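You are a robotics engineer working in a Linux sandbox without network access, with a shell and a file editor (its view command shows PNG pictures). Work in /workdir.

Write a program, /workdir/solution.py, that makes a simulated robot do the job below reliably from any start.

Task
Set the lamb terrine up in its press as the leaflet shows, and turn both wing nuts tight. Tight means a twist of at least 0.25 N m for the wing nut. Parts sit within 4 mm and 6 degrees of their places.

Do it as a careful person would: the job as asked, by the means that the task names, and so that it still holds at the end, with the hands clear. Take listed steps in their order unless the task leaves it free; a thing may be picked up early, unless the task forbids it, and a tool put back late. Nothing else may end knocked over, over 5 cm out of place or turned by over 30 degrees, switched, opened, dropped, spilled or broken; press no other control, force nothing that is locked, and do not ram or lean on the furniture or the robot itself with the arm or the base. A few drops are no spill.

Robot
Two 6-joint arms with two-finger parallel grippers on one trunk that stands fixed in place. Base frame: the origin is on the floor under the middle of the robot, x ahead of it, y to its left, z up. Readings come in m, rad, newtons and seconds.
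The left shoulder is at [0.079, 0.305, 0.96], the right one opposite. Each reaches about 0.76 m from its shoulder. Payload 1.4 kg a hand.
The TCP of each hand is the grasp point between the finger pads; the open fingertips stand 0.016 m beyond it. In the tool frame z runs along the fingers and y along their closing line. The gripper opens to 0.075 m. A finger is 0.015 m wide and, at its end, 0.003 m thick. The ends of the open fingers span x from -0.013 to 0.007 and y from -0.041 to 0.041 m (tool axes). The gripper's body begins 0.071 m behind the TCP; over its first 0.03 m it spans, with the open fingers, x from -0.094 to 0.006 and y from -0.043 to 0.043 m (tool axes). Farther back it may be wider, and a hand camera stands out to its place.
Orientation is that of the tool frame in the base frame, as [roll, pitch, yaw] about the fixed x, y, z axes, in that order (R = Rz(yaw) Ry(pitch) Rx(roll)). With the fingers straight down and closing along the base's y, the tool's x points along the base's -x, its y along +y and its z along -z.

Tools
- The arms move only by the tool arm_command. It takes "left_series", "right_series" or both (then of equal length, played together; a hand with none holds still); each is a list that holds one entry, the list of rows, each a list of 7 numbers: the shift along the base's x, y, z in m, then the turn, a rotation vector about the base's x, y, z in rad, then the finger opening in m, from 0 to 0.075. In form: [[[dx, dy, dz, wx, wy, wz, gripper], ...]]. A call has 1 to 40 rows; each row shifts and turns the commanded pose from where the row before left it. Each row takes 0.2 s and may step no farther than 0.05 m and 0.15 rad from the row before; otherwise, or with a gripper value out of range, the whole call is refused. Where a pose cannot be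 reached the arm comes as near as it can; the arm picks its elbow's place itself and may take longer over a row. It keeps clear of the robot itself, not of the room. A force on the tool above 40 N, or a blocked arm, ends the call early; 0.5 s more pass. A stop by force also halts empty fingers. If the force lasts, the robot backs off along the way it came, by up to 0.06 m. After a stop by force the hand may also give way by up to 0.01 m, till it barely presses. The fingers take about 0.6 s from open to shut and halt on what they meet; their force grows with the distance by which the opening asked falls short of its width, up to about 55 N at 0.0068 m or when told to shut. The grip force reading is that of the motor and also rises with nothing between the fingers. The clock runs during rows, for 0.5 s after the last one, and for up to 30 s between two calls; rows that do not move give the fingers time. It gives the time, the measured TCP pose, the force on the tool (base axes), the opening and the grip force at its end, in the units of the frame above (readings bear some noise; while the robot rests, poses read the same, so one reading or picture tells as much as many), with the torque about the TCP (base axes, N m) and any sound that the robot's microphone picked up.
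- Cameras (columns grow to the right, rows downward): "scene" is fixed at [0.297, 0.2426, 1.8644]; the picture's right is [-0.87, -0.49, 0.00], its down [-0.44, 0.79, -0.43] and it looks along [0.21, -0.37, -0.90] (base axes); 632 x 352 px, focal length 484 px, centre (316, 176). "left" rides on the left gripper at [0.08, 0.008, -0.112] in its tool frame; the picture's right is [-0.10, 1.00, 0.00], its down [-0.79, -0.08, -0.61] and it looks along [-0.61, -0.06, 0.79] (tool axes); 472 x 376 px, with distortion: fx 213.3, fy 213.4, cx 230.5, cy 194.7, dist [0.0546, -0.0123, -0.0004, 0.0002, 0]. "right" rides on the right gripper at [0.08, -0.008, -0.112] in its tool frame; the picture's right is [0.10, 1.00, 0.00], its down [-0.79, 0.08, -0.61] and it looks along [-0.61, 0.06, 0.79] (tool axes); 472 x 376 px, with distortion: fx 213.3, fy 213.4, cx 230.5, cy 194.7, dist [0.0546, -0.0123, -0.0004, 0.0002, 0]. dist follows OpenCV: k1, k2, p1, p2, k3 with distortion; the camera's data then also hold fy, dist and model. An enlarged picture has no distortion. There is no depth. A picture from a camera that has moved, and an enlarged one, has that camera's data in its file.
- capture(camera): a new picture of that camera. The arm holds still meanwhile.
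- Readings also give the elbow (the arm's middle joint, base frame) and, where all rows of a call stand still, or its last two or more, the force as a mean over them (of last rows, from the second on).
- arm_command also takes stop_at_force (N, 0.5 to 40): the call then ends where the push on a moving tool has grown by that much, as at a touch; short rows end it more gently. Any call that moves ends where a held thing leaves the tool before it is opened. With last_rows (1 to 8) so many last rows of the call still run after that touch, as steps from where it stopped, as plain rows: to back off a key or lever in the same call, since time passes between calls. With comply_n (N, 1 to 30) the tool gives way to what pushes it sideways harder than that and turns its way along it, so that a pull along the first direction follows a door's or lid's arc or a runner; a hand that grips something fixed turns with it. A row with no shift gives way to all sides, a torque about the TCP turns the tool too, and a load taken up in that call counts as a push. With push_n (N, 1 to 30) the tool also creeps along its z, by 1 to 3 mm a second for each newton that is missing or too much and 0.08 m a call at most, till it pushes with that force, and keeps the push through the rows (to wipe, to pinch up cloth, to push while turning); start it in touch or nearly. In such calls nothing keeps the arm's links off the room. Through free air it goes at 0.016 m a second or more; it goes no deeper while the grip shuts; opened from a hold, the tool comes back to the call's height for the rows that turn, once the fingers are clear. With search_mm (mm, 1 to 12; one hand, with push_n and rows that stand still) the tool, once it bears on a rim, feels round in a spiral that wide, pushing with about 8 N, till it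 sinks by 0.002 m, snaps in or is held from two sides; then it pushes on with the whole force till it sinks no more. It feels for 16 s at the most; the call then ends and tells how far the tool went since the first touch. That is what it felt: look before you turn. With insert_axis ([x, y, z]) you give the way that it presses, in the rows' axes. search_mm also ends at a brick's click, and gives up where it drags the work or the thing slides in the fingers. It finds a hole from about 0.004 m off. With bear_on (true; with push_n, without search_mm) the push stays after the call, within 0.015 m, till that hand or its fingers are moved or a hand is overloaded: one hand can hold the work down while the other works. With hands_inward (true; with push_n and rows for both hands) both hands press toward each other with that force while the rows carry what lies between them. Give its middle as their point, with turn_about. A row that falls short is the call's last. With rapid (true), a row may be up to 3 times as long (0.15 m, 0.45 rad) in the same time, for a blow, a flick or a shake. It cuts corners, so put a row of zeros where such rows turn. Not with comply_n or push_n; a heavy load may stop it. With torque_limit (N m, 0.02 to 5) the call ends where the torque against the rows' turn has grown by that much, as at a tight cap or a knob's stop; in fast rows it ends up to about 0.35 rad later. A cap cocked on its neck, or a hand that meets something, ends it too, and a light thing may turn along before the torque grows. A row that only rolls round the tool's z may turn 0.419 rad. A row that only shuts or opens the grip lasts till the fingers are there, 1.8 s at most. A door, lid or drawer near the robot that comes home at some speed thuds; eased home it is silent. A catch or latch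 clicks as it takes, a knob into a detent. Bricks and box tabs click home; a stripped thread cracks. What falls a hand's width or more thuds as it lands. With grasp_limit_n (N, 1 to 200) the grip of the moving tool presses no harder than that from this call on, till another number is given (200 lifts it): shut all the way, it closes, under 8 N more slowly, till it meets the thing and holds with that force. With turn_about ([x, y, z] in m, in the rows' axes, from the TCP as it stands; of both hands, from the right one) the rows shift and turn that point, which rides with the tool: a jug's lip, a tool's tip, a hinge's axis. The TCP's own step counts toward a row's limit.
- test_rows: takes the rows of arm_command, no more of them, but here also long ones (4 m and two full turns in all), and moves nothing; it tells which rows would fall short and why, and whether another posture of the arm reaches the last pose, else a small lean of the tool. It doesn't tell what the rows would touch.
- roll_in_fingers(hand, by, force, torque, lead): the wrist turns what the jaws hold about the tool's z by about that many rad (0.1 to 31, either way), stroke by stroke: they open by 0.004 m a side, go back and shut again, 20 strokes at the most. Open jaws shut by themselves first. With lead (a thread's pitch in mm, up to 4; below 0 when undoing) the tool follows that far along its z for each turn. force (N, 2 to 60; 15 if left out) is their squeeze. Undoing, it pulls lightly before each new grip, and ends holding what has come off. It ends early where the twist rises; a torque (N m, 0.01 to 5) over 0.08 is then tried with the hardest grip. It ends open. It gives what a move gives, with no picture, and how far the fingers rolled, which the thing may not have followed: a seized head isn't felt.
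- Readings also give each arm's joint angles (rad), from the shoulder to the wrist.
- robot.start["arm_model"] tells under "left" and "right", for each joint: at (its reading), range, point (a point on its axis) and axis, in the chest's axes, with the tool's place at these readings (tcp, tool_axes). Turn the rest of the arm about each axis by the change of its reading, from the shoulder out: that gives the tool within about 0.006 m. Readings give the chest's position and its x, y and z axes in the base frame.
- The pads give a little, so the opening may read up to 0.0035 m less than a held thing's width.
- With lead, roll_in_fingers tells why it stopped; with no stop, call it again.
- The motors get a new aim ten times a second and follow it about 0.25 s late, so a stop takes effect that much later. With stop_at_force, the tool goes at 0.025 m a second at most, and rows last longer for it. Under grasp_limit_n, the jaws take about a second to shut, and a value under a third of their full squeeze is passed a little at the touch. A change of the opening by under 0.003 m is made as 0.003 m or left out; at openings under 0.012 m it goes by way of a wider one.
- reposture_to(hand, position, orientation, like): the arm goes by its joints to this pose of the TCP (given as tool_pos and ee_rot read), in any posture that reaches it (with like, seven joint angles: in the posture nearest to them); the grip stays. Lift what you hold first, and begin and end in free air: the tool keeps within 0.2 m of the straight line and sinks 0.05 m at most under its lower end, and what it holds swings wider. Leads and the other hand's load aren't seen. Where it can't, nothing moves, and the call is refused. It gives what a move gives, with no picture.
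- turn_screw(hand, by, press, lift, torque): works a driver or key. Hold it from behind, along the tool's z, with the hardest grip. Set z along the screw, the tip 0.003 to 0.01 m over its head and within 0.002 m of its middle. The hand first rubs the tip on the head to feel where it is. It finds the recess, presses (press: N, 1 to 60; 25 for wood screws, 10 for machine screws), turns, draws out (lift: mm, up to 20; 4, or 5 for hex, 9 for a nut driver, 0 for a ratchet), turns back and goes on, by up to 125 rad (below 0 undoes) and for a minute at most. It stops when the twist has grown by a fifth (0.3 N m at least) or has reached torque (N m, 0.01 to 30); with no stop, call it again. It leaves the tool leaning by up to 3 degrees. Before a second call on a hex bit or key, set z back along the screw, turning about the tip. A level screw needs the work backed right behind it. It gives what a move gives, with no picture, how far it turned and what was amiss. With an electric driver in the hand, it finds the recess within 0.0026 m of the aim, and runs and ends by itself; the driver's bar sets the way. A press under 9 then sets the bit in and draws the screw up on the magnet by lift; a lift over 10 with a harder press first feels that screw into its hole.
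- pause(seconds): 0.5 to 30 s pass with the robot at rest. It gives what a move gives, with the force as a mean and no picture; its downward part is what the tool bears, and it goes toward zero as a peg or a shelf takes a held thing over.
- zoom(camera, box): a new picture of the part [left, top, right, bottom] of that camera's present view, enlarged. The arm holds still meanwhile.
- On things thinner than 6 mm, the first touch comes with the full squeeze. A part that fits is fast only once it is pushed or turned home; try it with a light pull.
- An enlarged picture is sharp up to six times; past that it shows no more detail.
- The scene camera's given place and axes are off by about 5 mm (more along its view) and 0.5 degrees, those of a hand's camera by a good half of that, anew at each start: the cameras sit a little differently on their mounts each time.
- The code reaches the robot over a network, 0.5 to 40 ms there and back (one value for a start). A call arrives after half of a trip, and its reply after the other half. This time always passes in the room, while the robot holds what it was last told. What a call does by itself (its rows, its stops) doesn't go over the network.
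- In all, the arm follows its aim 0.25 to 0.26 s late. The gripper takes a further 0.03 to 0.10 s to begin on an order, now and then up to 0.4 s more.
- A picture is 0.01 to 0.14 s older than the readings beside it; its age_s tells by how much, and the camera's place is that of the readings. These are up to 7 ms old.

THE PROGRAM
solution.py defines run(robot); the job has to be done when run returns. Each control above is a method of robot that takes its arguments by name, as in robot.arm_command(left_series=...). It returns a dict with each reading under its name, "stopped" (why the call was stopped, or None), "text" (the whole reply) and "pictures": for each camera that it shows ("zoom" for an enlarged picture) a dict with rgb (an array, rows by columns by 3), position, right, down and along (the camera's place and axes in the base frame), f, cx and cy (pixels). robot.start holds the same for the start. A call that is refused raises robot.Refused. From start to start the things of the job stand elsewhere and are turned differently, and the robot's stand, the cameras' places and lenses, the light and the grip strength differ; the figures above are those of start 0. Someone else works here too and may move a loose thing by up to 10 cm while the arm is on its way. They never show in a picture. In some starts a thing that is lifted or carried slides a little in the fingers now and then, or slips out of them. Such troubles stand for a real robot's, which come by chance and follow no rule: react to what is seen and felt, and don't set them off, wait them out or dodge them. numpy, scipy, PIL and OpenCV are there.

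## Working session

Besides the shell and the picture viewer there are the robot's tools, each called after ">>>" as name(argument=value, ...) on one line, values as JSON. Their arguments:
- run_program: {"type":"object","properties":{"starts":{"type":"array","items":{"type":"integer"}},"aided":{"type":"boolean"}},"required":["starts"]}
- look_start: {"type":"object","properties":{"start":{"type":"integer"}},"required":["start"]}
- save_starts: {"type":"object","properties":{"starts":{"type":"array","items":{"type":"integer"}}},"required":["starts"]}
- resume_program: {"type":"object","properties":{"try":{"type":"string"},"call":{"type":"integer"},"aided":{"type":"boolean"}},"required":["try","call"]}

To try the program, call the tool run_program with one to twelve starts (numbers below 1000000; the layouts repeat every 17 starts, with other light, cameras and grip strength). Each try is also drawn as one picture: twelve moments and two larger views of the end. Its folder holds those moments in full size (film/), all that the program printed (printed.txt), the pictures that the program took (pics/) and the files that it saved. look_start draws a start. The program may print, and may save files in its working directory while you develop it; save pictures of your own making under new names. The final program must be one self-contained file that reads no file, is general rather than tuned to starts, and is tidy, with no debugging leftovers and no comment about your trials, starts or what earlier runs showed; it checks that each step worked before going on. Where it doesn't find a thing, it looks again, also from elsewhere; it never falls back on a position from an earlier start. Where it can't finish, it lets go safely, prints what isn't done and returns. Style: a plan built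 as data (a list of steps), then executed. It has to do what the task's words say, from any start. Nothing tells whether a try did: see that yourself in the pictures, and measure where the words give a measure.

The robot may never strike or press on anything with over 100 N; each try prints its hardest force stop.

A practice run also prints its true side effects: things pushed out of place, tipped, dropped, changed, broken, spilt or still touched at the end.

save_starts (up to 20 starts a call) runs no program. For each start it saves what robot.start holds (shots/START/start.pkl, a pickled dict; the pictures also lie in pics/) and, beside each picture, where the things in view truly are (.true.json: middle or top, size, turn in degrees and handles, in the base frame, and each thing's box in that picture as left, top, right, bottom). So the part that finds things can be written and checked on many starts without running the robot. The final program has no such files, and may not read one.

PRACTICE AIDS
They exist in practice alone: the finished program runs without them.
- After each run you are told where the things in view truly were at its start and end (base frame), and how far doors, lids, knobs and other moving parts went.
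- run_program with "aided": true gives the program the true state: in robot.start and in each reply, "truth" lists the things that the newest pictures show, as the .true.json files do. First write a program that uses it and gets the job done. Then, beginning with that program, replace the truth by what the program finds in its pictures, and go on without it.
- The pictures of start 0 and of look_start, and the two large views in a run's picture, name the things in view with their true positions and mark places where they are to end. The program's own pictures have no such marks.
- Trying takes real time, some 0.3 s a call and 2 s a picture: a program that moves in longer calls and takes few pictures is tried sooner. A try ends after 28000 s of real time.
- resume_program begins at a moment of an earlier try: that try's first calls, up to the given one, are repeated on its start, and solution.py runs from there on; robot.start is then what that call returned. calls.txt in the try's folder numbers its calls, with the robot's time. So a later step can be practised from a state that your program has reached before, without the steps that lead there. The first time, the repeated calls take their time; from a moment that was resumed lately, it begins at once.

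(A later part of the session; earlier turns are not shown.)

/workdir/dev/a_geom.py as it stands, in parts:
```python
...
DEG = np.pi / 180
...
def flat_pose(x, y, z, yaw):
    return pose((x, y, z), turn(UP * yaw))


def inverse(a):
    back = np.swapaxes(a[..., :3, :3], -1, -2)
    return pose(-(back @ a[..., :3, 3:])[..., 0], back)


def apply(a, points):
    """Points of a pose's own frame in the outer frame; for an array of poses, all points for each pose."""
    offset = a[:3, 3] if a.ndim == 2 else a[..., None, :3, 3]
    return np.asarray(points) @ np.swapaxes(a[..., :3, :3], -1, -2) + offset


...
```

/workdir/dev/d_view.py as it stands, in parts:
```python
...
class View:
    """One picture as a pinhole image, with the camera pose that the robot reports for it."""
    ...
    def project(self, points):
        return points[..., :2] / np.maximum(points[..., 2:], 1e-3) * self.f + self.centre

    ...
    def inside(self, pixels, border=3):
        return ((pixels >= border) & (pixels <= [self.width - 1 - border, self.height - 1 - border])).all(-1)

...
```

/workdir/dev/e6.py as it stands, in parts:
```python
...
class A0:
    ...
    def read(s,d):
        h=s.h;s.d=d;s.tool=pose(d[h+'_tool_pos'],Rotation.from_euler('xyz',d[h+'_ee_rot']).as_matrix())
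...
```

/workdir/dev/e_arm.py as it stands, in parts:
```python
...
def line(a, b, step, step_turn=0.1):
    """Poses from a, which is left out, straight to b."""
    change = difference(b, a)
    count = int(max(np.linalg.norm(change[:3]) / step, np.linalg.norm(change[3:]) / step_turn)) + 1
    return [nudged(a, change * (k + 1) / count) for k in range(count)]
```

>>> run_program(starts=[17,18,19,20,21,22,23,24,25,26,27,28], aided=true)

```text
start 17: the program ran to its end; ended at 40 s after 22 calls; force stops 0; side effects: none; picture: runs/008_start17/film.png
truly, at the start (base frame, m): press base middle [0.739, -0.085, 0.816], turned -97.0 degrees; drip pan middle [0.57, 0.065, 0.748], turned -90.0 degrees; terrine mould middle [0.474, 0.037, 0.77], turned 93.0 degrees; pressing plate middle [0.515, -0.077, 0.758], turned 0.0 degrees; press beam middle [0.583, -0.275, 0.748], turned -90.0 degrees; press spring middle [0.625, -0.139, 0.745], turned -56.0 degrees; thick washer middle [0.515, -0.31, 0.749], turned 90.0 degrees; press spring middle [0.5, -0.214, 0.755], turned -15.0 degrees; thick washer middle [0.515, -0.37, 0.749], turned 90.0 degrees; wing nut middle [0.413, -0.129, 0.742], turned -114.0 degrees; wing nut middle [0.442, -0.398, 0.748], turned 125.0 degrees; spout cap middle [0.442, 0.31, 0.748], turned 90.0 degrees; goat cheese round middle [0.417, 0.523, 0.748], turned 90.0 degrees; press parts board middle [0.515, -0.275, 0.743], turned -90.0 degrees; mixing wheel middle [0.442, 0.225, 0.754], turned 90.0 degrees; shaker lid middle [0.527, 0.318, 0.766], turned 90.0 degrees
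truly, at the end (base frame, m): press base middle [0.739, -0.085, 0.816], turned -97.0 degrees; drip pan middle [0.57, 0.065, 0.748], turned -90.0 degrees; terrine mould middle [0.474, 0.037, 0.77], turned 93.0 degrees; pressing plate middle [0.515, -0.077, 0.758], turned 0.0 degrees; press beam middle [0.583, -0.275, 0.748], turned -90.0 degrees; press spring middle [0.625, -0.139, 0.745], turned -56.0 degrees; thick washer middle [0.515, -0.31, 0.749], turned 90.0 degrees; press spring middle [0.5, -0.214, 0.755], turned -15.0 degrees; thick washer middle [0.515, -0.37, 0.749], turned 90.0 degrees; wing nut middle [0.413, -0.129, 0.742], turned -114.0 degrees; wing nut middle [0.442, -0.398, 0.748], turned 125.0 degrees; goat cheese round middle [0.417, 0.523, 0.748], turned 90.0 degrees

start 18: the program ran to its end; ended at 39 s after 21 calls; force stops 0; side effects: none; picture: runs/008_start18/film.png
truly, at the start (base frame, m): press base middle [0.621, -0.027, 0.816], turned -89.0 degrees; drip pan middle [0.464, 0.121, 0.748], turned -89.0 degrees; terrine mould middle [0.349, 0.123, 0.77], turned -89.0 degrees; pressing plate middle [0.412, -0.022, 0.758], turned 1.0 degrees; press beam middle [0.48, -0.223, 0.748], turned -91.0 degrees; press spring middle [0.423, -0.171, 0.755], turned -92.0 degrees; thick washer middle [0.411, -0.256, 0.749], turned 89.0 degrees; press spring middle [0.505, -0.002, 0.755], turned 96.0 degrees; thick washer middle [0.41, -0.316, 0.749], turned 89.0 degrees; wing nut middle [0.359, -0.216, 0.748], turned -142.0 degrees; wing nut middle [0.399, -0.354, 0.748], turned 10.0 degrees; spout cap middle [0.342, 0.36, 0.748], turned 90.0 degrees; press parts board middle [0.412, -0.222, 0.743], turned -91.0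 degrees; shaker lid middle [0.427, 0.368, 0.766], turned 90.0 degrees; mixing wheel middle [0.342, 0.275, 0.754], turned 90.0 degrees; drying board middle [0.387, 0.32, 0.739], turned -90.0 degrees
truly, at the end (base frame, m): press base middle [0.621, -0.027, 0.816], turned -89.0 degrees; drip pan middle [0.464, 0.121, 0.748], turned -89.0 degrees; terrine mould middle [0.349, 0.123, 0.77], turned -89.0 degrees; pressing plate middle [0.412, -0.022, 0.758], turned 1.0 degrees; press beam middle [0.48, -0.223, 0.748], turned -91.0 degrees; press spring middle [0.423, -0.171, 0.755], turned -92.0 degrees; thick washer middle [0.411, -0.256, 0.749], turned 89.0 degrees; press spring middle [0.505, -0.002, 0.755], turned 96.0 degrees; thick washer middle [0.41, -0.316, 0.749], turned 89.0 degrees; wing nut middle [0.359, -0.216, 0.748], turned -142.0 degrees; wing nut middle [0.399, -0.354, 0.748], turned 10.0 degrees; spout cap middle [0.342, 0.36, 0.748], turned 90.0 degrees; tea towel middle [0.438, -0.529, 0.759], its own corners [[0.587, -0.484, 0.737], [0.45, -0.507, 0.737], [0.318, -0.603, 0.748], [0.409, -0.542, 0.788]], 19% lying open; mixing wheel middle [0.342, 0.275, 0.754], turned 90.0 degrees; shaker lid middle [0.427, 0.368, 0.766], turned 90.0 degrees; drying board middle [0.387, 0.32, 0.739], turned -90.0 degrees

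start 19: the program ran to its end; ended at 42 s after 22 calls; force stops 0; side effects: none; picture: runs/008_start19/film.png
truly, at the start (base frame, m): press base middle [0.625, -0.158, 0.816], turned -93.0 degrees; drip pan middle [0.47, 0.165, 0.748], turned -90.0 degrees; terrine mould middle [0.355, 0.17, 0.77], turned -90.0 degrees; pressing plate middle [0.415, 0.024, 0.758], turned 0.0 degrees; press beam middle [0.483, -0.175, 0.748], turned -90.0 degrees; press spring middle [0.401, -0.02, 0.745], turned -56.0 degrees; thick washer middle [0.415, -0.21, 0.749], turned 90.0 degrees; press spring middle [0.415, -0.145, 0.755], turned 90.0 degrees; thick washer middle [0.415, -0.27, 0.749], turned 90.0 degrees; wing nut middle [0.307, -0.17, 0.739], turned 10.0 degrees; wing nut middle [0.372, -0.185, 0.748], turned -55.0 degrees; tea towel middle [0.438, -0.479, 0.759], its own corners [[0.587, -0.434, 0.737], [0.45, -0.457, 0.737], [0.318, -0.553, 0.748], [0.409, -0.492, 0.788]], 19% lying open; mould board middle [0.415, 0.125, 0.735], turned -90.0 degrees; press parts board middle [0.415, -0.175, 0.743], turned -90.0 degrees; wooden tray middle [0.46, -0.455, 0.747], turned -90.0 degrees; mixing wheel middle [0.342, 0.325, 0.754], turned 90.0 degrees
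truly, at the end (base frame, m): press base middle [0.625, -0.158, 0.816], turned -93.0 degrees; drip pan middle [0.47, 0.165, 0.748], turned -90.0 degrees; terrine mould middle [0.355, 0.17, 0.77], turned -90.0 degrees; pressing plate middle [0.415, 0.024, 0.758], turned 0.0 degrees; press beam middle [0.483, -0.175, 0.748], turned -90.0 degrees; press spring middle [0.401, -0.02, 0.745], turned -56.0 degrees; thick washer middle [0.415, -0.21, 0.749], turned 90.0 degrees; press spring middle [0.415, -0.145, 0.755], turned 90.0 degrees; thick washer middle [0.415, -0.27, 0.749], turned 90.0 degrees; wing nut middle [0.307, -0.17, 0.739], turned 10.0 degrees; wing nut middle [0.372, -0.185, 0.748], turned -55.0 degrees; spout cap middle [0.342, 0.41, 0.748], turned 90.0 degrees; mixing wheel middle [0.342, 0.325, 0.754], turned 90.0 degrees; shaker lid middle [0.427, 0.418, 0.766], turned 90.0 degrees; drying board middle [0.387, 0.37, 0.739], turned -90.0 degrees; tea towel middle [0.438, -0.479, 0.759], its own corners [[0.587, -0.434, 0.737], [0.45, -0.457, 0.737], [0.318, -0.553, 0.748], [0.409, -0.492, 0.788]], 19% lying open

start 20: the program ran to its end; ended at 43 s after 22 calls; force stops 0; side effects: none; picture: runs/008_start20/film.png
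truly, at the start (base frame, m): press base middle [0.571, -0.006, 0.816], turned -86.0 degrees; drip pan middle [0.414, 0.216, 0.748], turned -91.0 degrees; terrine mould middle [0.299, 0.223, 0.77], turned -91.0 degrees; pressing plate middle [0.356, 0.075, 0.758], turned -1.0 degrees; press beam middle [0.433, -0.125, 0.748], turned -90.0 degrees; press spring middle [0.46, 0.086, 0.755], turned -121.0 degrees; thick washer middle [0.365, -0.16, 0.749], turned 90.0 degrees; press spring middle [0.349, -0.064, 0.755], turned 33.0 degrees; thick washer middle [0.365, -0.22, 0.749], turned 90.0 degrees; wing nut middle [0.244, 0.002, 0.74], turned 90.0 degrees; wing nut middle [0.315, -0.008, 0.748], turned -50.0 degrees; press parts board middle [0.365, -0.125, 0.743], turned -90.0 degrees; mould board middle [0.358, 0.177, 0.735], turned -91.0 degrees; tea towel middle [0.388, -0.429, 0.759], its own corners [[0.537, -0.384, 0.737], [0.4, -0.407, 0.737], [0.268, -0.503, 0.748], [0.359, -0.442, 0.788]], 19% lying open; wooden tray middle [0.41, -0.405, 0.747], turned -90.0 degrees; mixing wheel middle [0.292, 0.375, 0.754], turned 90.0 degrees
truly, at the end (base frame, m): press base middle [0.571, -0.006, 0.816], turned -86.0 degrees; drip pan middle [0.414, 0.216, 0.748], turned -91.0 degrees; terrine mould middle [0.299, 0.223, 0.77], turned -91.0 degrees; pressing plate middle [0.356, 0.075, 0.758], turned -1.0 degrees; press beam middle [0.433, -0.125, 0.748], turned -90.0 degrees; press spring middle [0.46, 0.086, 0.755], turned -121.0 degrees; thick washer middle [0.365, -0.16, 0.749], turned 90.0 degrees; press spring middle [0.349, -0.064, 0.755], turned 33.0 degrees; thick washer middle [0.365, -0.22, 0.749], turned 90.0 degrees; wing nut middle [0.244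, 0.002, 0.74], turned 90.0 degrees; wing nut middle [0.315, -0.008, 0.748], turned -50.0 degrees; spout cap middle [0.292, 0.46, 0.748], turned 90.0 degrees; mixing wheel middle [0.292, 0.375, 0.754], turned 90.0 degrees; tea towel middle [0.388, -0.429, 0.759], its own corners [[0.537, -0.384, 0.737], [0.4, -0.407, 0.737], [0.268, -0.503, 0.748], [0.359, -0.442, 0.788]], 19% lying open; shaker lid middle [0.377, 0.468, 0.766], turned 90.0 degrees; drying board middle [0.337, 0.42, 0.739], turned -90.0 degrees

start 21: the program ran to its end; ended at 42 s after 22 calls; force stops 0; side effects: none; picture: runs/008_start21/film.png
truly, at the start (base frame, m): press base middle [0.639, -0.208, 0.816], turned 90.0 degrees; drip pan middle [0.469, 0.065, 0.748], turned -91.0 degrees; terrine mould middle [0.355, 0.072, 0.77], turned -91.0 degrees; pressing plate middle [0.412, -0.076, 0.758], turned -1.0 degrees; press beam middle [0.483, -0.275, 0.748], turned -90.0 degrees; press spring middle [0.399, -0.142, 0.755], turned 119.0 degrees; thick washer middle [0.415, -0.31, 0.749], turned 90.0 degrees; press spring middle [0.443, -0.215, 0.755], turned -40.0 degrees; thick washer middle [0.415, -0.37, 0.749], turned 90.0 degrees; wing nut middle [0.309, -0.278, 0.739], turned 76.0 degrees; wing nut middle [0.354, -0.404, 0.748], turned 137.0 degrees; press parts board middle [0.415, -0.275, 0.743], turned -90.0 degrees; mould board middle [0.414, 0.026, 0.735], turned -91.0 degrees; tea towel middle [0.438, -0.579, 0.759], its own corners [[0.587, -0.534, 0.737], [0.45, -0.557, 0.737], [0.318, -0.653, 0.748], [0.409, -0.592, 0.788]], 19% lying open; wooden tray middle [0.46, -0.555, 0.747], turned -90.0 degrees; mixing wheel middle [0.342, 0.225, 0.754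], turned 90.0 degrees
truly, at the end (base frame, m): press base middle [0.639, -0.208, 0.816], turned 90.0 degrees; drip pan middle [0.469, 0.065, 0.748], turned -91.0 degrees; terrine mould middle [0.355, 0.072, 0.77], turned -91.0 degrees; pressing plate middle [0.412, -0.076, 0.758], turned -1.0 degrees; press beam middle [0.483, -0.275, 0.748], turned -90.0 degrees; press spring middle [0.399, -0.142, 0.755], turned 119.0 degrees; thick washer middle [0.415, -0.31, 0.749], turned 90.0 degrees; press spring middle [0.443, -0.215, 0.755], turned -40.0 degrees; thick washer middle [0.415, -0.37, 0.749], turned 90.0 degrees; wing nut middle [0.309, -0.278, 0.739], turned 76.0 degrees; wing nut middle [0.354, -0.404, 0.748], turned 137.0 degrees; goat cheese round middle [0.317, 0.523, 0.748], turned 90.0 degrees; topping board middle [0.317, 0.715, 0.735], turned -90.0 degrees; spout cap middle [0.342, 0.31, 0.748], turned 90.0 degrees; lamb patty middle [0.417, 0.557, 0.747], turned 90.0 degrees; tea towel middle [0.438, -0.579, 0.759], its own corners [[0.587, -0.534, 0.737], [0.45, -0.557, 0.737], [0.318, -0.653, 0.748], [0.409, -0.592, 0.788]], 19% lying open

start 22: the program ran to its end; ended at 43 s after 27 calls; force stops 0; side effects: none; picture: runs/008_start22/film.png
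truly, at the start (base frame, m): press base middle [0.568, -0.168, 0.816], turned -90.0 degrees; drip pan middle [0.416, 0.165, 0.748], turned -89.0 degrees; terrine mould middle [0.278, 0.162, 0.77], turned 88.0 degrees; pressing plate middle [0.362, 0.022, 0.758], turned 1.0 degrees; press beam middle [0.448, -0.177, 0.748], turned -90.0 degrees; press spring middle [0.39, -0.058, 0.755], turned 63.0 degrees; thick washer middle [0.38, -0.212, 0.749], turned 90.0 degrees; press spring middle [0.504, -0.009, 0.745], turned -79.0 degrees; thick washer middle [0.38, -0.272, 0.749], turned 90.0 degrees; wing nut middle [0.277, -0.027, 0.74], turned 21.0 degrees; wing nut middle [0.267, -0.287, 0.739], turned -18.0 degrees; press parts board middle [0.38, -0.177, 0.743], turned -90.0 degrees; mould board middle [0.361, 0.124, 0.735], turned -89.0 degrees; tea towel middle [0.388, -0.479, 0.759], its own corners [[0.537, -0.434, 0.737], [0.4, -0.457, 0.737], [0.268, -0.553, 0.748], [0.359, -0.492, 0.788]], 19% lying open; wooden tray middle [0.41, -0.455, 0.747], turned -90.0 degrees; mixing wheel middle [0.292, 0.325, 0.754], turned 90.0 degrees
truly, at the end (base frame, m): press base middle [0.568, -0.168, 0.816], turned -90.0 degrees; drip pan middle [0.416, 0.165, 0.748], turned -89.0 degrees; terrine mould middle [0.278, 0.162, 0.77], turned 88.0 degrees; pressing plate middle [0.362, 0.022, 0.758], turned 1.0 degrees; press beam middle [0.448, -0.177, 0.748], turned -90.0 degrees; press spring middle [0.39, -0.058, 0.755], turned 63.0 degrees; thick washer middle [0.38, -0.212, 0.749], turned 90.0 degrees; press spring middle [0.504, -0.009, 0.745], turned -79.0 degrees; thick washer middle [0.38, -0.272, 0.749], turned 90.0 degrees; wing nut middle [0.277, -0.027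, 0.74], turned 21.0 degrees; wing nut middle [0.267, -0.287, 0.739], turned -18.0 degrees; spout cap middle [0.292, 0.41, 0.748], turned 90.0 degrees; mixing wheel middle [0.292, 0.325, 0.754], turned 90.0 degrees; shaker lid middle [0.377, 0.418, 0.766], turned 90.0 degrees; tea towel middle [0.388, -0.479, 0.759], its own corners [[0.537, -0.434, 0.737], [0.4, -0.457, 0.737], [0.268, -0.553, 0.748], [0.359, -0.492, 0.788]], 19% lying open; drying board middle [0.337, 0.37, 0.739], turned -90.0 degrees

start 23: the program ran to its end; ended at 38 s after 23 calls; force stops 0; side effects: none; picture: runs/008_start23/film.png
truly, at the start (base frame, m): press base middle [0.742, -0.032, 0.816], turned -93.0 degrees; drip pan middle [0.582, 0.169, 0.748], turned -90.0 degrees; terrine mould middle [0.467, 0.174, 0.77], turned -90.0 degrees; pressing plate middle [0.527, 0.027, 0.758], turned 0.0 degrees; press beam middle [0.594, -0.169, 0.748], turned -85.0 degrees; press spring middle [0.54, -0.135, 0.755], turned -16.0 degrees; thick washer middle [0.529, -0.209, 0.749], turned 95.0 degrees; press spring middle [0.628, -0.065, 0.745], turned -86.0 degrees; thick washer middle [0.534, -0.269, 0.749], turned 95.0 degrees; wing nut middle [0.488, -0.158, 0.748], turned 93.0 degrees; wing nut middle [0.418, -0.201, 0.739], turned -167.0 degrees; spout cap middle [0.442, 0.41, 0.748], turned 90.0 degrees; mixing wheel middle [0.442, 0.325, 0.754], turned 90.0 degrees; press parts board middle [0.527, -0.174, 0.743], turned -85.0 degrees; drying board middle [0.487, 0.37, 0.739], turned -90.0 degrees; shaker lid middle [0.527, 0.418, 0.766], turned 90.0 degrees
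truly, at the end (base frame, m): press base middle [0.742, -0.032, 0.816], turned -93.0 degrees; drip pan middle [0.582, 0.169, 0.748], turned -90.0 degrees; terrine mould middle [0.467, 0.174, 0.77], turned -90.0 degrees; pressing plate middle [0.527, 0.027, 0.758], turned 0.0 degrees; press beam middle [0.594, -0.169, 0.748], turned -85.0 degrees; press spring middle [0.54, -0.135, 0.755], turned -16.0 degrees; thick washer middle [0.529, -0.209, 0.749], turned 95.0 degrees; press spring middle [0.628, -0.065, 0.745], turned -86.0 degrees; thick washer middle [0.534, -0.269, 0.749], turned 95.0 degrees; wing nut middle [0.488, -0.158, 0.748], turned 93.0 degrees; wing nut middle [0.418, -0.201, 0.739], turned -167.0 degrees; goat cheese round middle [0.417, 0.623, 0.748], turned 90.0 degrees

start 24: the program ran to its end; ended at 43 s after 21 calls; force stops 0; side effects: none; picture: runs/008_start24/film.png
truly, at the start (base frame, m): press base middle [0.684, 0.059, 0.816], turned -88.0 degrees; drip pan middle [0.52, 0.215, 0.748], turned -90.0 degrees; terrine mould middle [0.405, 0.22, 0.77], turned -90.0 degrees; pressing plate middle [0.465, 0.073, 0.758], turned 0.0 degrees; press beam middle [0.533, -0.125, 0.748], turned -90.0 degrees; press spring middle [0.582, 0.023, 0.745], turned 1.0 degrees; thick washer middle [0.465, -0.16, 0.749], turned 90.0 degrees; press spring middle [0.486, -0.035, 0.755], turned 49.0 degrees; thick washer middle [0.465, -0.22, 0.749], turned 90.0 degrees; wing nut middle [0.578, -0.17, 0.738], turned 91.0 degrees; wing nut middle [0.393, -0.032, 0.748], turned -13.0 degrees; press parts board middle [0.465, -0.125, 0.743], turned -90.0 degrees; mould board middle [0.465, 0.175, 0.735], turned -90.0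 degrees; tea towel middle [0.488, -0.429, 0.759], its own corners [[0.637, -0.384, 0.737], [0.5, -0.407, 0.737], [0.368, -0.503, 0.748], [0.459, -0.442, 0.788]], 19% lying open; wooden tray middle [0.51, -0.405, 0.747], turned -90.0 degrees; mixing wheel middle [0.392, 0.375, 0.754], turned 90.0 degrees
truly, at the end (base frame, m): press base middle [0.684, 0.059, 0.816], turned -88.0 degrees; drip pan middle [0.52, 0.215, 0.748], turned -90.0 degrees; terrine mould middle [0.405, 0.22, 0.77], turned -90.0 degrees; pressing plate middle [0.465, 0.073, 0.758], turned 0.0 degrees; press beam middle [0.533, -0.125, 0.748], turned -90.0 degrees; press spring middle [0.582, 0.023, 0.745], turned 1.0 degrees; thick washer middle [0.465, -0.16, 0.749], turned 90.0 degrees; press spring middle [0.486, -0.035, 0.755], turned 49.0 degrees; thick washer middle [0.465, -0.22, 0.749], turned 90.0 degrees; wing nut middle [0.578, -0.17, 0.738], turned 91.0 degrees; wing nut middle [0.393, -0.032, 0.748], turned -13.0 degrees; spout cap middle [0.392, 0.46, 0.748], turned 90.0 degrees; mixing wheel middle [0.392, 0.375, 0.754], turned 90.0 degrees

start 25: the program ran to its end; ended at 40 s after 19 calls; force stops 0; side effects: none; picture: runs/008_start25/film.png
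truly, at the start (base frame, m): press base middle [0.635, 0.047, 0.816], turned -92.0 degrees; drip pan middle [0.463, 0.207, 0.748], turned -95.0 degrees; terrine mould middle [0.326, 0.217, 0.77], turned -98.0 degrees; pressing plate middle [0.397, 0.07, 0.758], turned -5.0 degrees; press beam middle [0.483, -0.125, 0.748], turned -90.0 degrees; press spring middle [0.543, -0.106, 0.739], turned 87.0 degrees; thick washer middle [0.415, -0.16, 0.749], turned 90.0 degrees; press spring middle [0.443, -0.072, 0.755], turned 2.0 degrees; thick washer middle [0.415, -0.22, 0.749], turned 90.0 degrees; wing nut middle [0.377, -0.096, 0.748], turned 86.0 degrees; wing nut middle [0.306, -0.025, 0.739], turned 81.0 degrees; spout cap middle [0.342, 0.46, 0.748], turned 90.0 degrees; mixing wheel middle [0.342, 0.375, 0.754], turned 90.0 degrees; shaker lid middle [0.427, 0.468, 0.766], turned 90.0 degrees; drying board middle [0.387, 0.42, 0.739], turned -90.0 degrees; press parts board middle [0.415, -0.125, 0.743], turned -90.0 degrees
truly, at the end (base frame, m): press base middle [0.635, 0.047, 0.816], turned -92.0 degrees; drip pan middle [0.463, 0.207, 0.748], turned -95.0 degrees; terrine mould middle [0.326, 0.217, 0.77], turned -98.0 degrees; pressing plate middle [0.397, 0.07, 0.758], turned -5.0 degrees; press beam middle [0.483, -0.125, 0.748], turned -90.0 degrees; press spring middle [0.543, -0.106, 0.739], turned 87.0 degrees; thick washer middle [0.415, -0.16, 0.749], turned 90.0 degrees; press spring middle [0.443, -0.072, 0.755], turned 2.0 degrees; thick washer middle [0.415, -0.22, 0.749], turned 90.0 degrees; wing nut middle [0.377, -0.096, 0.748], turned 86.0 degrees; wing nut middle [0.306, -0.025, 0.739], turned 81.0 degrees; spout cap middle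 [0.342, 0.46, 0.748], turned 90.0 degrees; goat cheese round middle [0.317, 0.673, 0.748], turned 90.0 degrees; mixing wheel middle [0.342, 0.375, 0.754], turned 90.0 degrees; drying board middle [0.387, 0.42, 0.739], turned -90.0 degrees; shaker lid middle [0.427, 0.468, 0.766], turned 90.0 degrees

start 26: the program ran to its end; ended at 39 s after 21 calls; force stops 0; side effects: none; picture: runs/008_start26/film.png
truly, at the start (base frame, m): press base middle [0.752, 0.087, 0.816], turned -91.0 degrees; drip pan middle [0.574, 0.204, 0.748], turned -91.0 degrees; terrine mould middle [0.434, 0.217, 0.77], turned 117.0 degrees; pressing plate middle [0.516, 0.064, 0.758], turned -1.0 degrees; press beam middle [0.583, -0.125, 0.748], turned -90.0 degrees; press spring middle [0.534, -0.054, 0.755], turned 46.0 degrees; thick washer middle [0.515, -0.16, 0.749], turned 90.0 degrees; press spring middle [0.643, -0.051, 0.739], turned -85.0 degrees; thick washer middle [0.515, -0.22, 0.749], turned 90.0 degrees; wing nut middle [0.454, -0.163, 0.748], turned 109.0 degrees; wing nut middle [0.434, -0.231, 0.748], turned -103.0 degrees; spout cap middle [0.442, 0.46, 0.748], turned 90.0 degrees; mixing wheel middle [0.442, 0.375, 0.754], turned 90.0 degrees; press parts board middle [0.515, -0.125, 0.743], turned -90.0 degrees; drying board middle [0.487, 0.42, 0.739], turned -90.0 degrees; shaker lid middle [0.527, 0.468, 0.766], turned 90.0 degrees
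truly, at the end (base frame, m): press base middle [0.752, 0.087, 0.816], turned -91.0 degrees; drip pan middle [0.574, 0.204, 0.748], turned -91.0 degrees; terrine mould middle [0.434, 0.217, 0.77], turned 117.0 degrees; pressing plate middle [0.516, 0.064, 0.758], turned -1.0 degrees; press beam middle [0.583, -0.125, 0.748], turned -90.0 degrees; press spring middle [0.534, -0.054, 0.755], turned 46.0 degrees; thick washer middle [0.515, -0.16, 0.749], turned 90.0 degrees; press spring middle [0.643, -0.051, 0.739], turned -85.0 degrees; thick washer middle [0.515, -0.22, 0.749], turned 90.0 degrees; wing nut middle [0.454, -0.163, 0.748], turned 109.0 degrees; wing nut middle [0.434, -0.231, 0.748], turned -103.0 degrees; spout cap middle [0.442, 0.46, 0.748], turned 90.0 degrees

start 27: the program ran to its end; ended at 39 s after 21 calls; force stops 0; side effects: none; picture: runs/008_start27/film.png
truly, at the start (base frame, m): press base middle [0.64, -0.028, 0.816], turned -92.0 degrees; drip pan middle [0.47, 0.165, 0.748], turned -90.0 degrees; terrine mould middle [0.355, 0.17, 0.77], turned -90.0 degrees; pressing plate middle [0.415, 0.023, 0.758], turned 0.0 degrees; press beam middle [0.485, -0.176, 0.748], turned -87.0 degrees; press spring middle [0.43, -0.032, 0.745], turned 9.0 degrees; thick washer middle [0.419, -0.214, 0.749], turned 93.0 degrees; press spring middle [0.541, -0.039, 0.739], turned 59.0 degrees; thick washer middle [0.422, -0.274, 0.749], turned 93.0 degrees; wing nut middle [0.363, -0.036, 0.739], turned -93.0 degrees; wing nut middle [0.37, -0.165, 0.748], turned -130.0 degrees; press parts board middle [0.417, -0.179, 0.743], turned -87.0 degrees; spout cap middle [0.342, 0.41, 0.748], turned 90.0 degrees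; shaker lid middle [0.427, 0.418, 0.766], turned 90.0 degrees; mixing wheel middle [0.342, 0.325, 0.754], turned 90.0 degrees; drying board middle [0.387, 0.37, 0.739], turned -90.0 degrees
truly, at the end (base frame, m): press base middle [0.64, -0.028, 0.816], turned -92.0 degrees; drip pan middle [0.47, 0.165, 0.748], turned -90.0 degrees; terrine mould middle [0.355, 0.17, 0.77], turned -90.0 degrees; pressing plate middle [0.415, 0.023, 0.758], turned 0.0 degrees; press beam middle [0.485, -0.176, 0.748], turned -87.0 degrees; press spring middle [0.43, -0.032, 0.745], turned 9.0 degrees; thick washer middle [0.419, -0.214, 0.749], turned 93.0 degrees; press spring middle [0.541, -0.039, 0.739], turned 59.0 degrees; thick washer middle [0.422, -0.274, 0.749], turned 93.0 degrees; wing nut middle [0.363, -0.036, 0.739], turned -93.0 degrees; wing nut middle [0.37, -0.165, 0.748], turned -130.0 degrees; spout cap middle [0.342, 0.41, 0.748], turned 90.0 degrees; mixing wheel middle [0.342, 0.325, 0.754], turned 90.0 degrees; shaker lid middle [0.427, 0.418, 0.766], turned 90.0 degrees; tea towel middle [0.438, -0.479, 0.759], its own corners [[0.587, -0.434, 0.737], [0.45, -0.457, 0.737], [0.318, -0.553, 0.748], [0.409, -0.492, 0.788]], 19% lying open; drying board middle [0.387, 0.37, 0.739], turned -90.0 degrees

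start 28: the program ran to its end; ended at 43 s after 22 calls; force stops 0; side effects: none; picture: runs/008_start28/film.png
truly, at the start (base frame, m): press base middle [0.743, 0.071, 0.816], turned 86.0 degrees; drip pan middle [0.559, 0.218, 0.748], turned -89.0 degrees; terrine mould middle [0.412, 0.214, 0.77], turned 73.0 degrees; pressing plate middle [0.508, 0.075, 0.758], turned 1.0 degrees; press beam middle [0.577, -0.131, 0.748], turned -93.0 degrees; press spring middle [0.635, 0.002, 0.745], turned 81.0 degrees; thick washer middle [0.507, -0.163, 0.749], turned 87.0 degrees; press spring middle [0.632, 0.031, 0.739], turned -140.0 degrees; thick washer middle [0.505, -0.223, 0.749], turned 87.0 degrees; wing nut middle [0.454, -0.035, 0.748], turned -96.0 degrees; wing nut middle [0.4, -0.026, 0.738], turned -30.0 degrees; press parts board middle [0.509, -0.128, 0.743], turned -93.0 degrees; mould board middle [0.505, 0.177, 0.735], turned -89.0 degrees; mixing wheel middle [0.442, 0.375, 0.754], turned 90.0 degrees; tea towel middle [0.538, -0.429, 0.759], its own corners [[0.687, -0.384, 0.737], [0.55, -0.407, 0.737], [0.418, -0.503, 0.748], [0.509, -0.442, 0.788]], 19% lying open; wooden tray middle [0.56, -0.405, 0.747], turned -90.0 degrees
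truly, at the end (base frame, m): press base middle [0.743, 0.071, 0.816], turned 86.0 degrees; drip pan middle [0.559, 0.218, 0.748], turned -89.0 degrees; terrine mould middle [0.412, 0.214, 0.77], turned 73.0 degrees; pressing plate middle [0.508, 0.075, 0.758], turned 1.0 degrees; press beam middle [0.577, -0.131, 0.748], turned -93.0 degrees; press spring middle [0.635, 0.002, 0.745], turned 81.0 degrees; thick washer middle [0.507, -0.163, 0.749], turned 87.0 degrees; press spring middle [0.632, 0.031, 0.739], turned -140.0 degrees; thick washer middle [0.505, -0.223, 0.749], turned 87.0 degrees; wing nut middle [0.454, -0.035, 0.748], turned -96.0 degrees; wing nut middle [0.4, -0.026, 0.738], turned -30.0 degrees; spout cap middle [0.442, 0.46, 0.748], turned 90.0 degrees
```

```bash
ls /workdir/runs
```

```text
001_start0
003_start5
004_start12
005_start5
006_start10
006_start7
007_start1
007_start7
008_start17
008_start18
008_start19
008_start20
008_start21
008_start22
008_start23
008_start24
008_start25
008_start26
008_start27
008_start28
```

```bash
cd /workdir/dev
cat > m3.py <<'E'
for f in('a_geom','d_view'):exec(open(f'/workdir/dev/{f}.py').read())
import pickle,glob
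ims=[]
for f in sorted(glob.glob('/workdir/runs/008_*/survey.pkl')):
    D=pickle.load(open(f,'rb'));k=.0019
    ys,xs=np.meshgrid(np.arange(.42,-.46,-k),np.arange(.84,.2,-k));P=np.stack([xs,ys,xs*0+.745],-1);o=np.zeros(xs.shape+(3,),np.uint8)
    for box,p in D['tiles']:
        v=View(p);u=v.project(apply(inverse(v.reported),P.reshape(-1,3))).reshape(*xs.shape,2).astype(np.float32);m=v.inside(u,-.5)
        o[m]=cv2.remap(cv2.blur(v.rgb,(2,2)),u,None,cv2.INTER_LINEAR,borderMode=cv2.BORDER_REPLICATE)[m]
    ims.append(o[...,::-1]);print(len(D['tiles']),box,p['rgb'].shape,p['f']/D['wide']['f'],p['cx'],(D['wide']['cx']-box[0])*4,end=' | ')
cv2.imwrite('/tmp/v.png',np.vstack([np.hstack(ims[i:i+4]) for i in(0,4,8)]))
E
python m3.py
```

```text
11 [474, 88, 632, 176] (352, 632, 3) 3.9997768853190543 -632.0 -632.0 | 10 [316, 264, 474, 352] (352, 632, 3) 4.0002405002405 0.0 0.0 | 11 [316, 264, 474, 352] (352, 632, 3) 4.000265322366676 0.0 0.0 | 11 [316, 264, 474, 352] (352, 632, 3) 3.999586435070306 0.0 0.0 | 11 [316, 264, 474, 352] (352, 632, 3) 3.999586435070306 0.0 0.0 | 16 [474, 264, 632, 352] (352, 632, 3) 3.999586435070306 -632.0 -632.0 | 12 [474, 264, 632, 352] (352, 632, 3) 4.0 -632.0 -632.0 | 10 [316, 264, 474, 352] (352, 632, 3) 4.000537056928034 0.0 0.0 | 8 [474, 264, 632, 352] (352, 632, 3) 3.999586435070306 -632.0 -632.0 | 10 [316, 264, 474, 352] (352, 632, 3) 3.999752045623605 0.0 0.0 | 10 [316, 264, 474, 352] (352, 632, 3) 3.9997441146366426 0.0 0.0 | 11 [474, 88, 632, 176] (352, 632, 3) 3.9997209042701645 -632.0 -632.0 | 
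```

View /tmp/v.png

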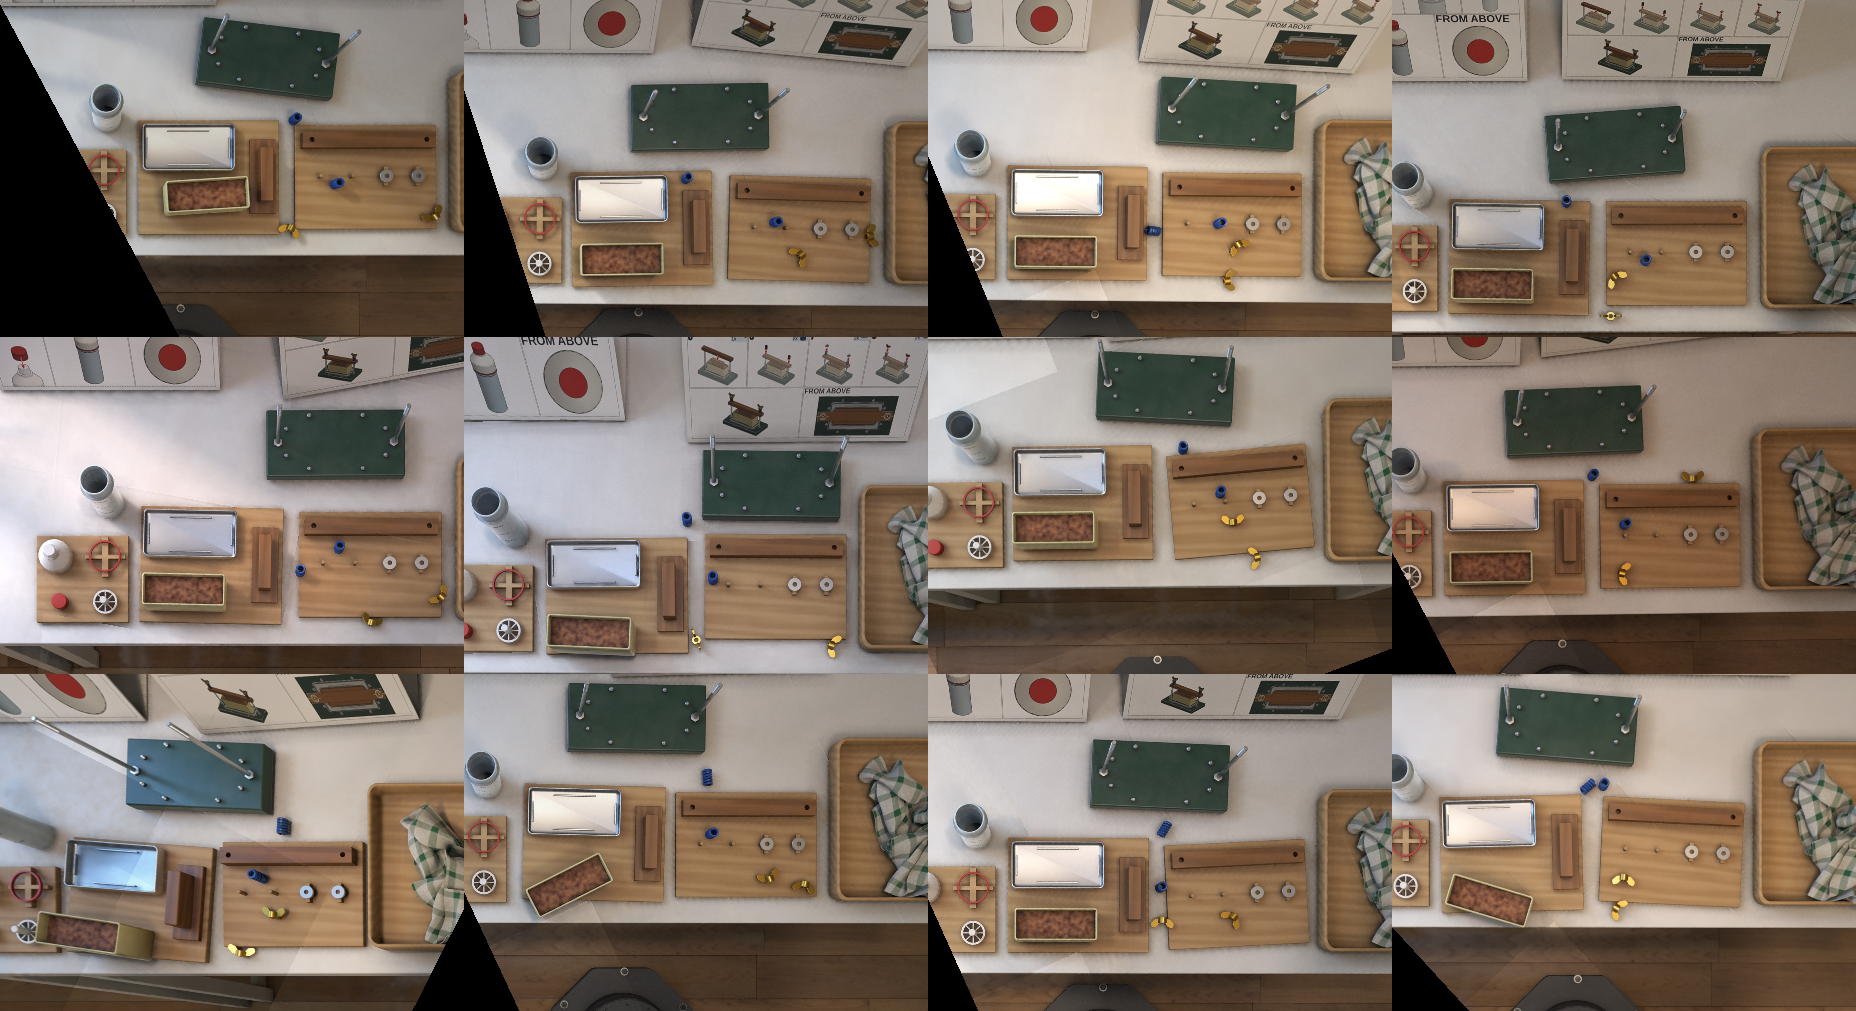

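```bash
cd /workdir/dev; cat > m4.py <<'E'
for f in('a_geom','d_view'):exec(open(f'/workdir/dev/{f}.py').read())
import pickle,glob
np.set_printoptions(precision=2,suppress=True,linewidth=190)
S={'press base':[(.07,.035,.022)],'terrine mould':[(.05,.008,.046)],'pressing plate':[(.04,.004,.036)],'press beam':[(.09,.006,.016)],'drip pan':[(.06,.02,.002)],'press spring':[(.004,.004,.015)],'wing nut':[(.004,.004,.012)],'thick washer':[(.006,.006,.003)]}
col={'press base':(0,140,0),'terrine mould':(0,0,255),'pressing plate':(0,60,120),'press beam':(200,0,200),'drip pan':(128,128,128),'press spring':(255,0,0),'wing nut':(0,200,255),'thick washer':(200,200,0),'board':(0,0,0)}
im=np.full((800,1700,3),255,np.uint8);rng=np.random.default_rng(0)
for f in sorted(glob.glob('/workdir/runs/008_*/survey.pkl')):
    D=pickle.load(open(f,'rb'));V=[View(p) for b,p in D['tiles']];w=View(D['wide'])
    def samp(P):
        out=[]
        for v in V:
            u=v.project(apply(inverse(v.reported),P));m=v.inside(u);u=u[m].round().astype(int);out.append(v.tone[u[:,1],u[:,0]])
        return np.vstack(out)
    T=D['start']['truth'];b=[t for t in T if t['name']=='press beam'][0]['centre']
    white=np.median(samp(np.c_[b[0]+rng.uniform(.05,.2,300),rng.uniform(-.2,.3,300)+b[1]+.15,np.full(300,.73)]),0);print(white/[1,2.4,2],end='')
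    items=[(t['name'],apply(flat_pose(*t['centre'][:2],t['foot_top_z'][0],t['yaw']*DEG),np.c_[rng.uniform(-1,1,(25,2))*S[t['name']][0][:2],np.full(25,S[t['name']][0][2])])) for t in T if t['name'] in S]
    items.append(('board',np.array(b)+np.c_[rng.uniform(-.15,-.03,40),rng.uniform(-.1,.1,40),np.full(40,-.008)]))
    for n,P in items:
        for l,r,bb in (samp(P)-white)/[1,2.4,2]:
            cv2.circle(im,(int(400+r*500),int(300-bb*330)),2,col[n],-1);cv2.circle(im,(int(1250+r*500),int(150-l*330)),2,col[n],-1)
for k in np.arange(-8,9)*.2:
    for x0 in(400,1250):cv2.line(im,(int(x0+k*500),0),(int(x0+k*500),800),(200,)*3 if abs(k)>.01 else (0,0,0)) if abs(k)<.81 else 0
    cv2.line(im,(0,int(300-k*330)),(800,int(300-k*330)),(200,)*3 if abs(k)>.01 else (0,0,0));cv2.line(im,(850,int(150-k*330)),(1700,int(150-k*330)),(200,)*3 if abs(k)>.01 else (0,0,0))
cv2.imwrite('/tmp/v.png',im)
E
python m4.py
```

```text
[ 4.9  -0.01 -0.06][ 5.06  0.01 -0.06][ 5.38  0.04 -0.06][ 4.98  0.02 -0.07][ 5.3   0.03 -0.  ][ 5.28 -0.01  0.03][ 5.14  0.02 -0.06][ 4.89  0.09 -0.11][ 5.2  -0.01  0.04][ 5.15  0.02 -0.05][ 5.13  0.02 -0.04][ 5.26  0.04 -0.07]
```

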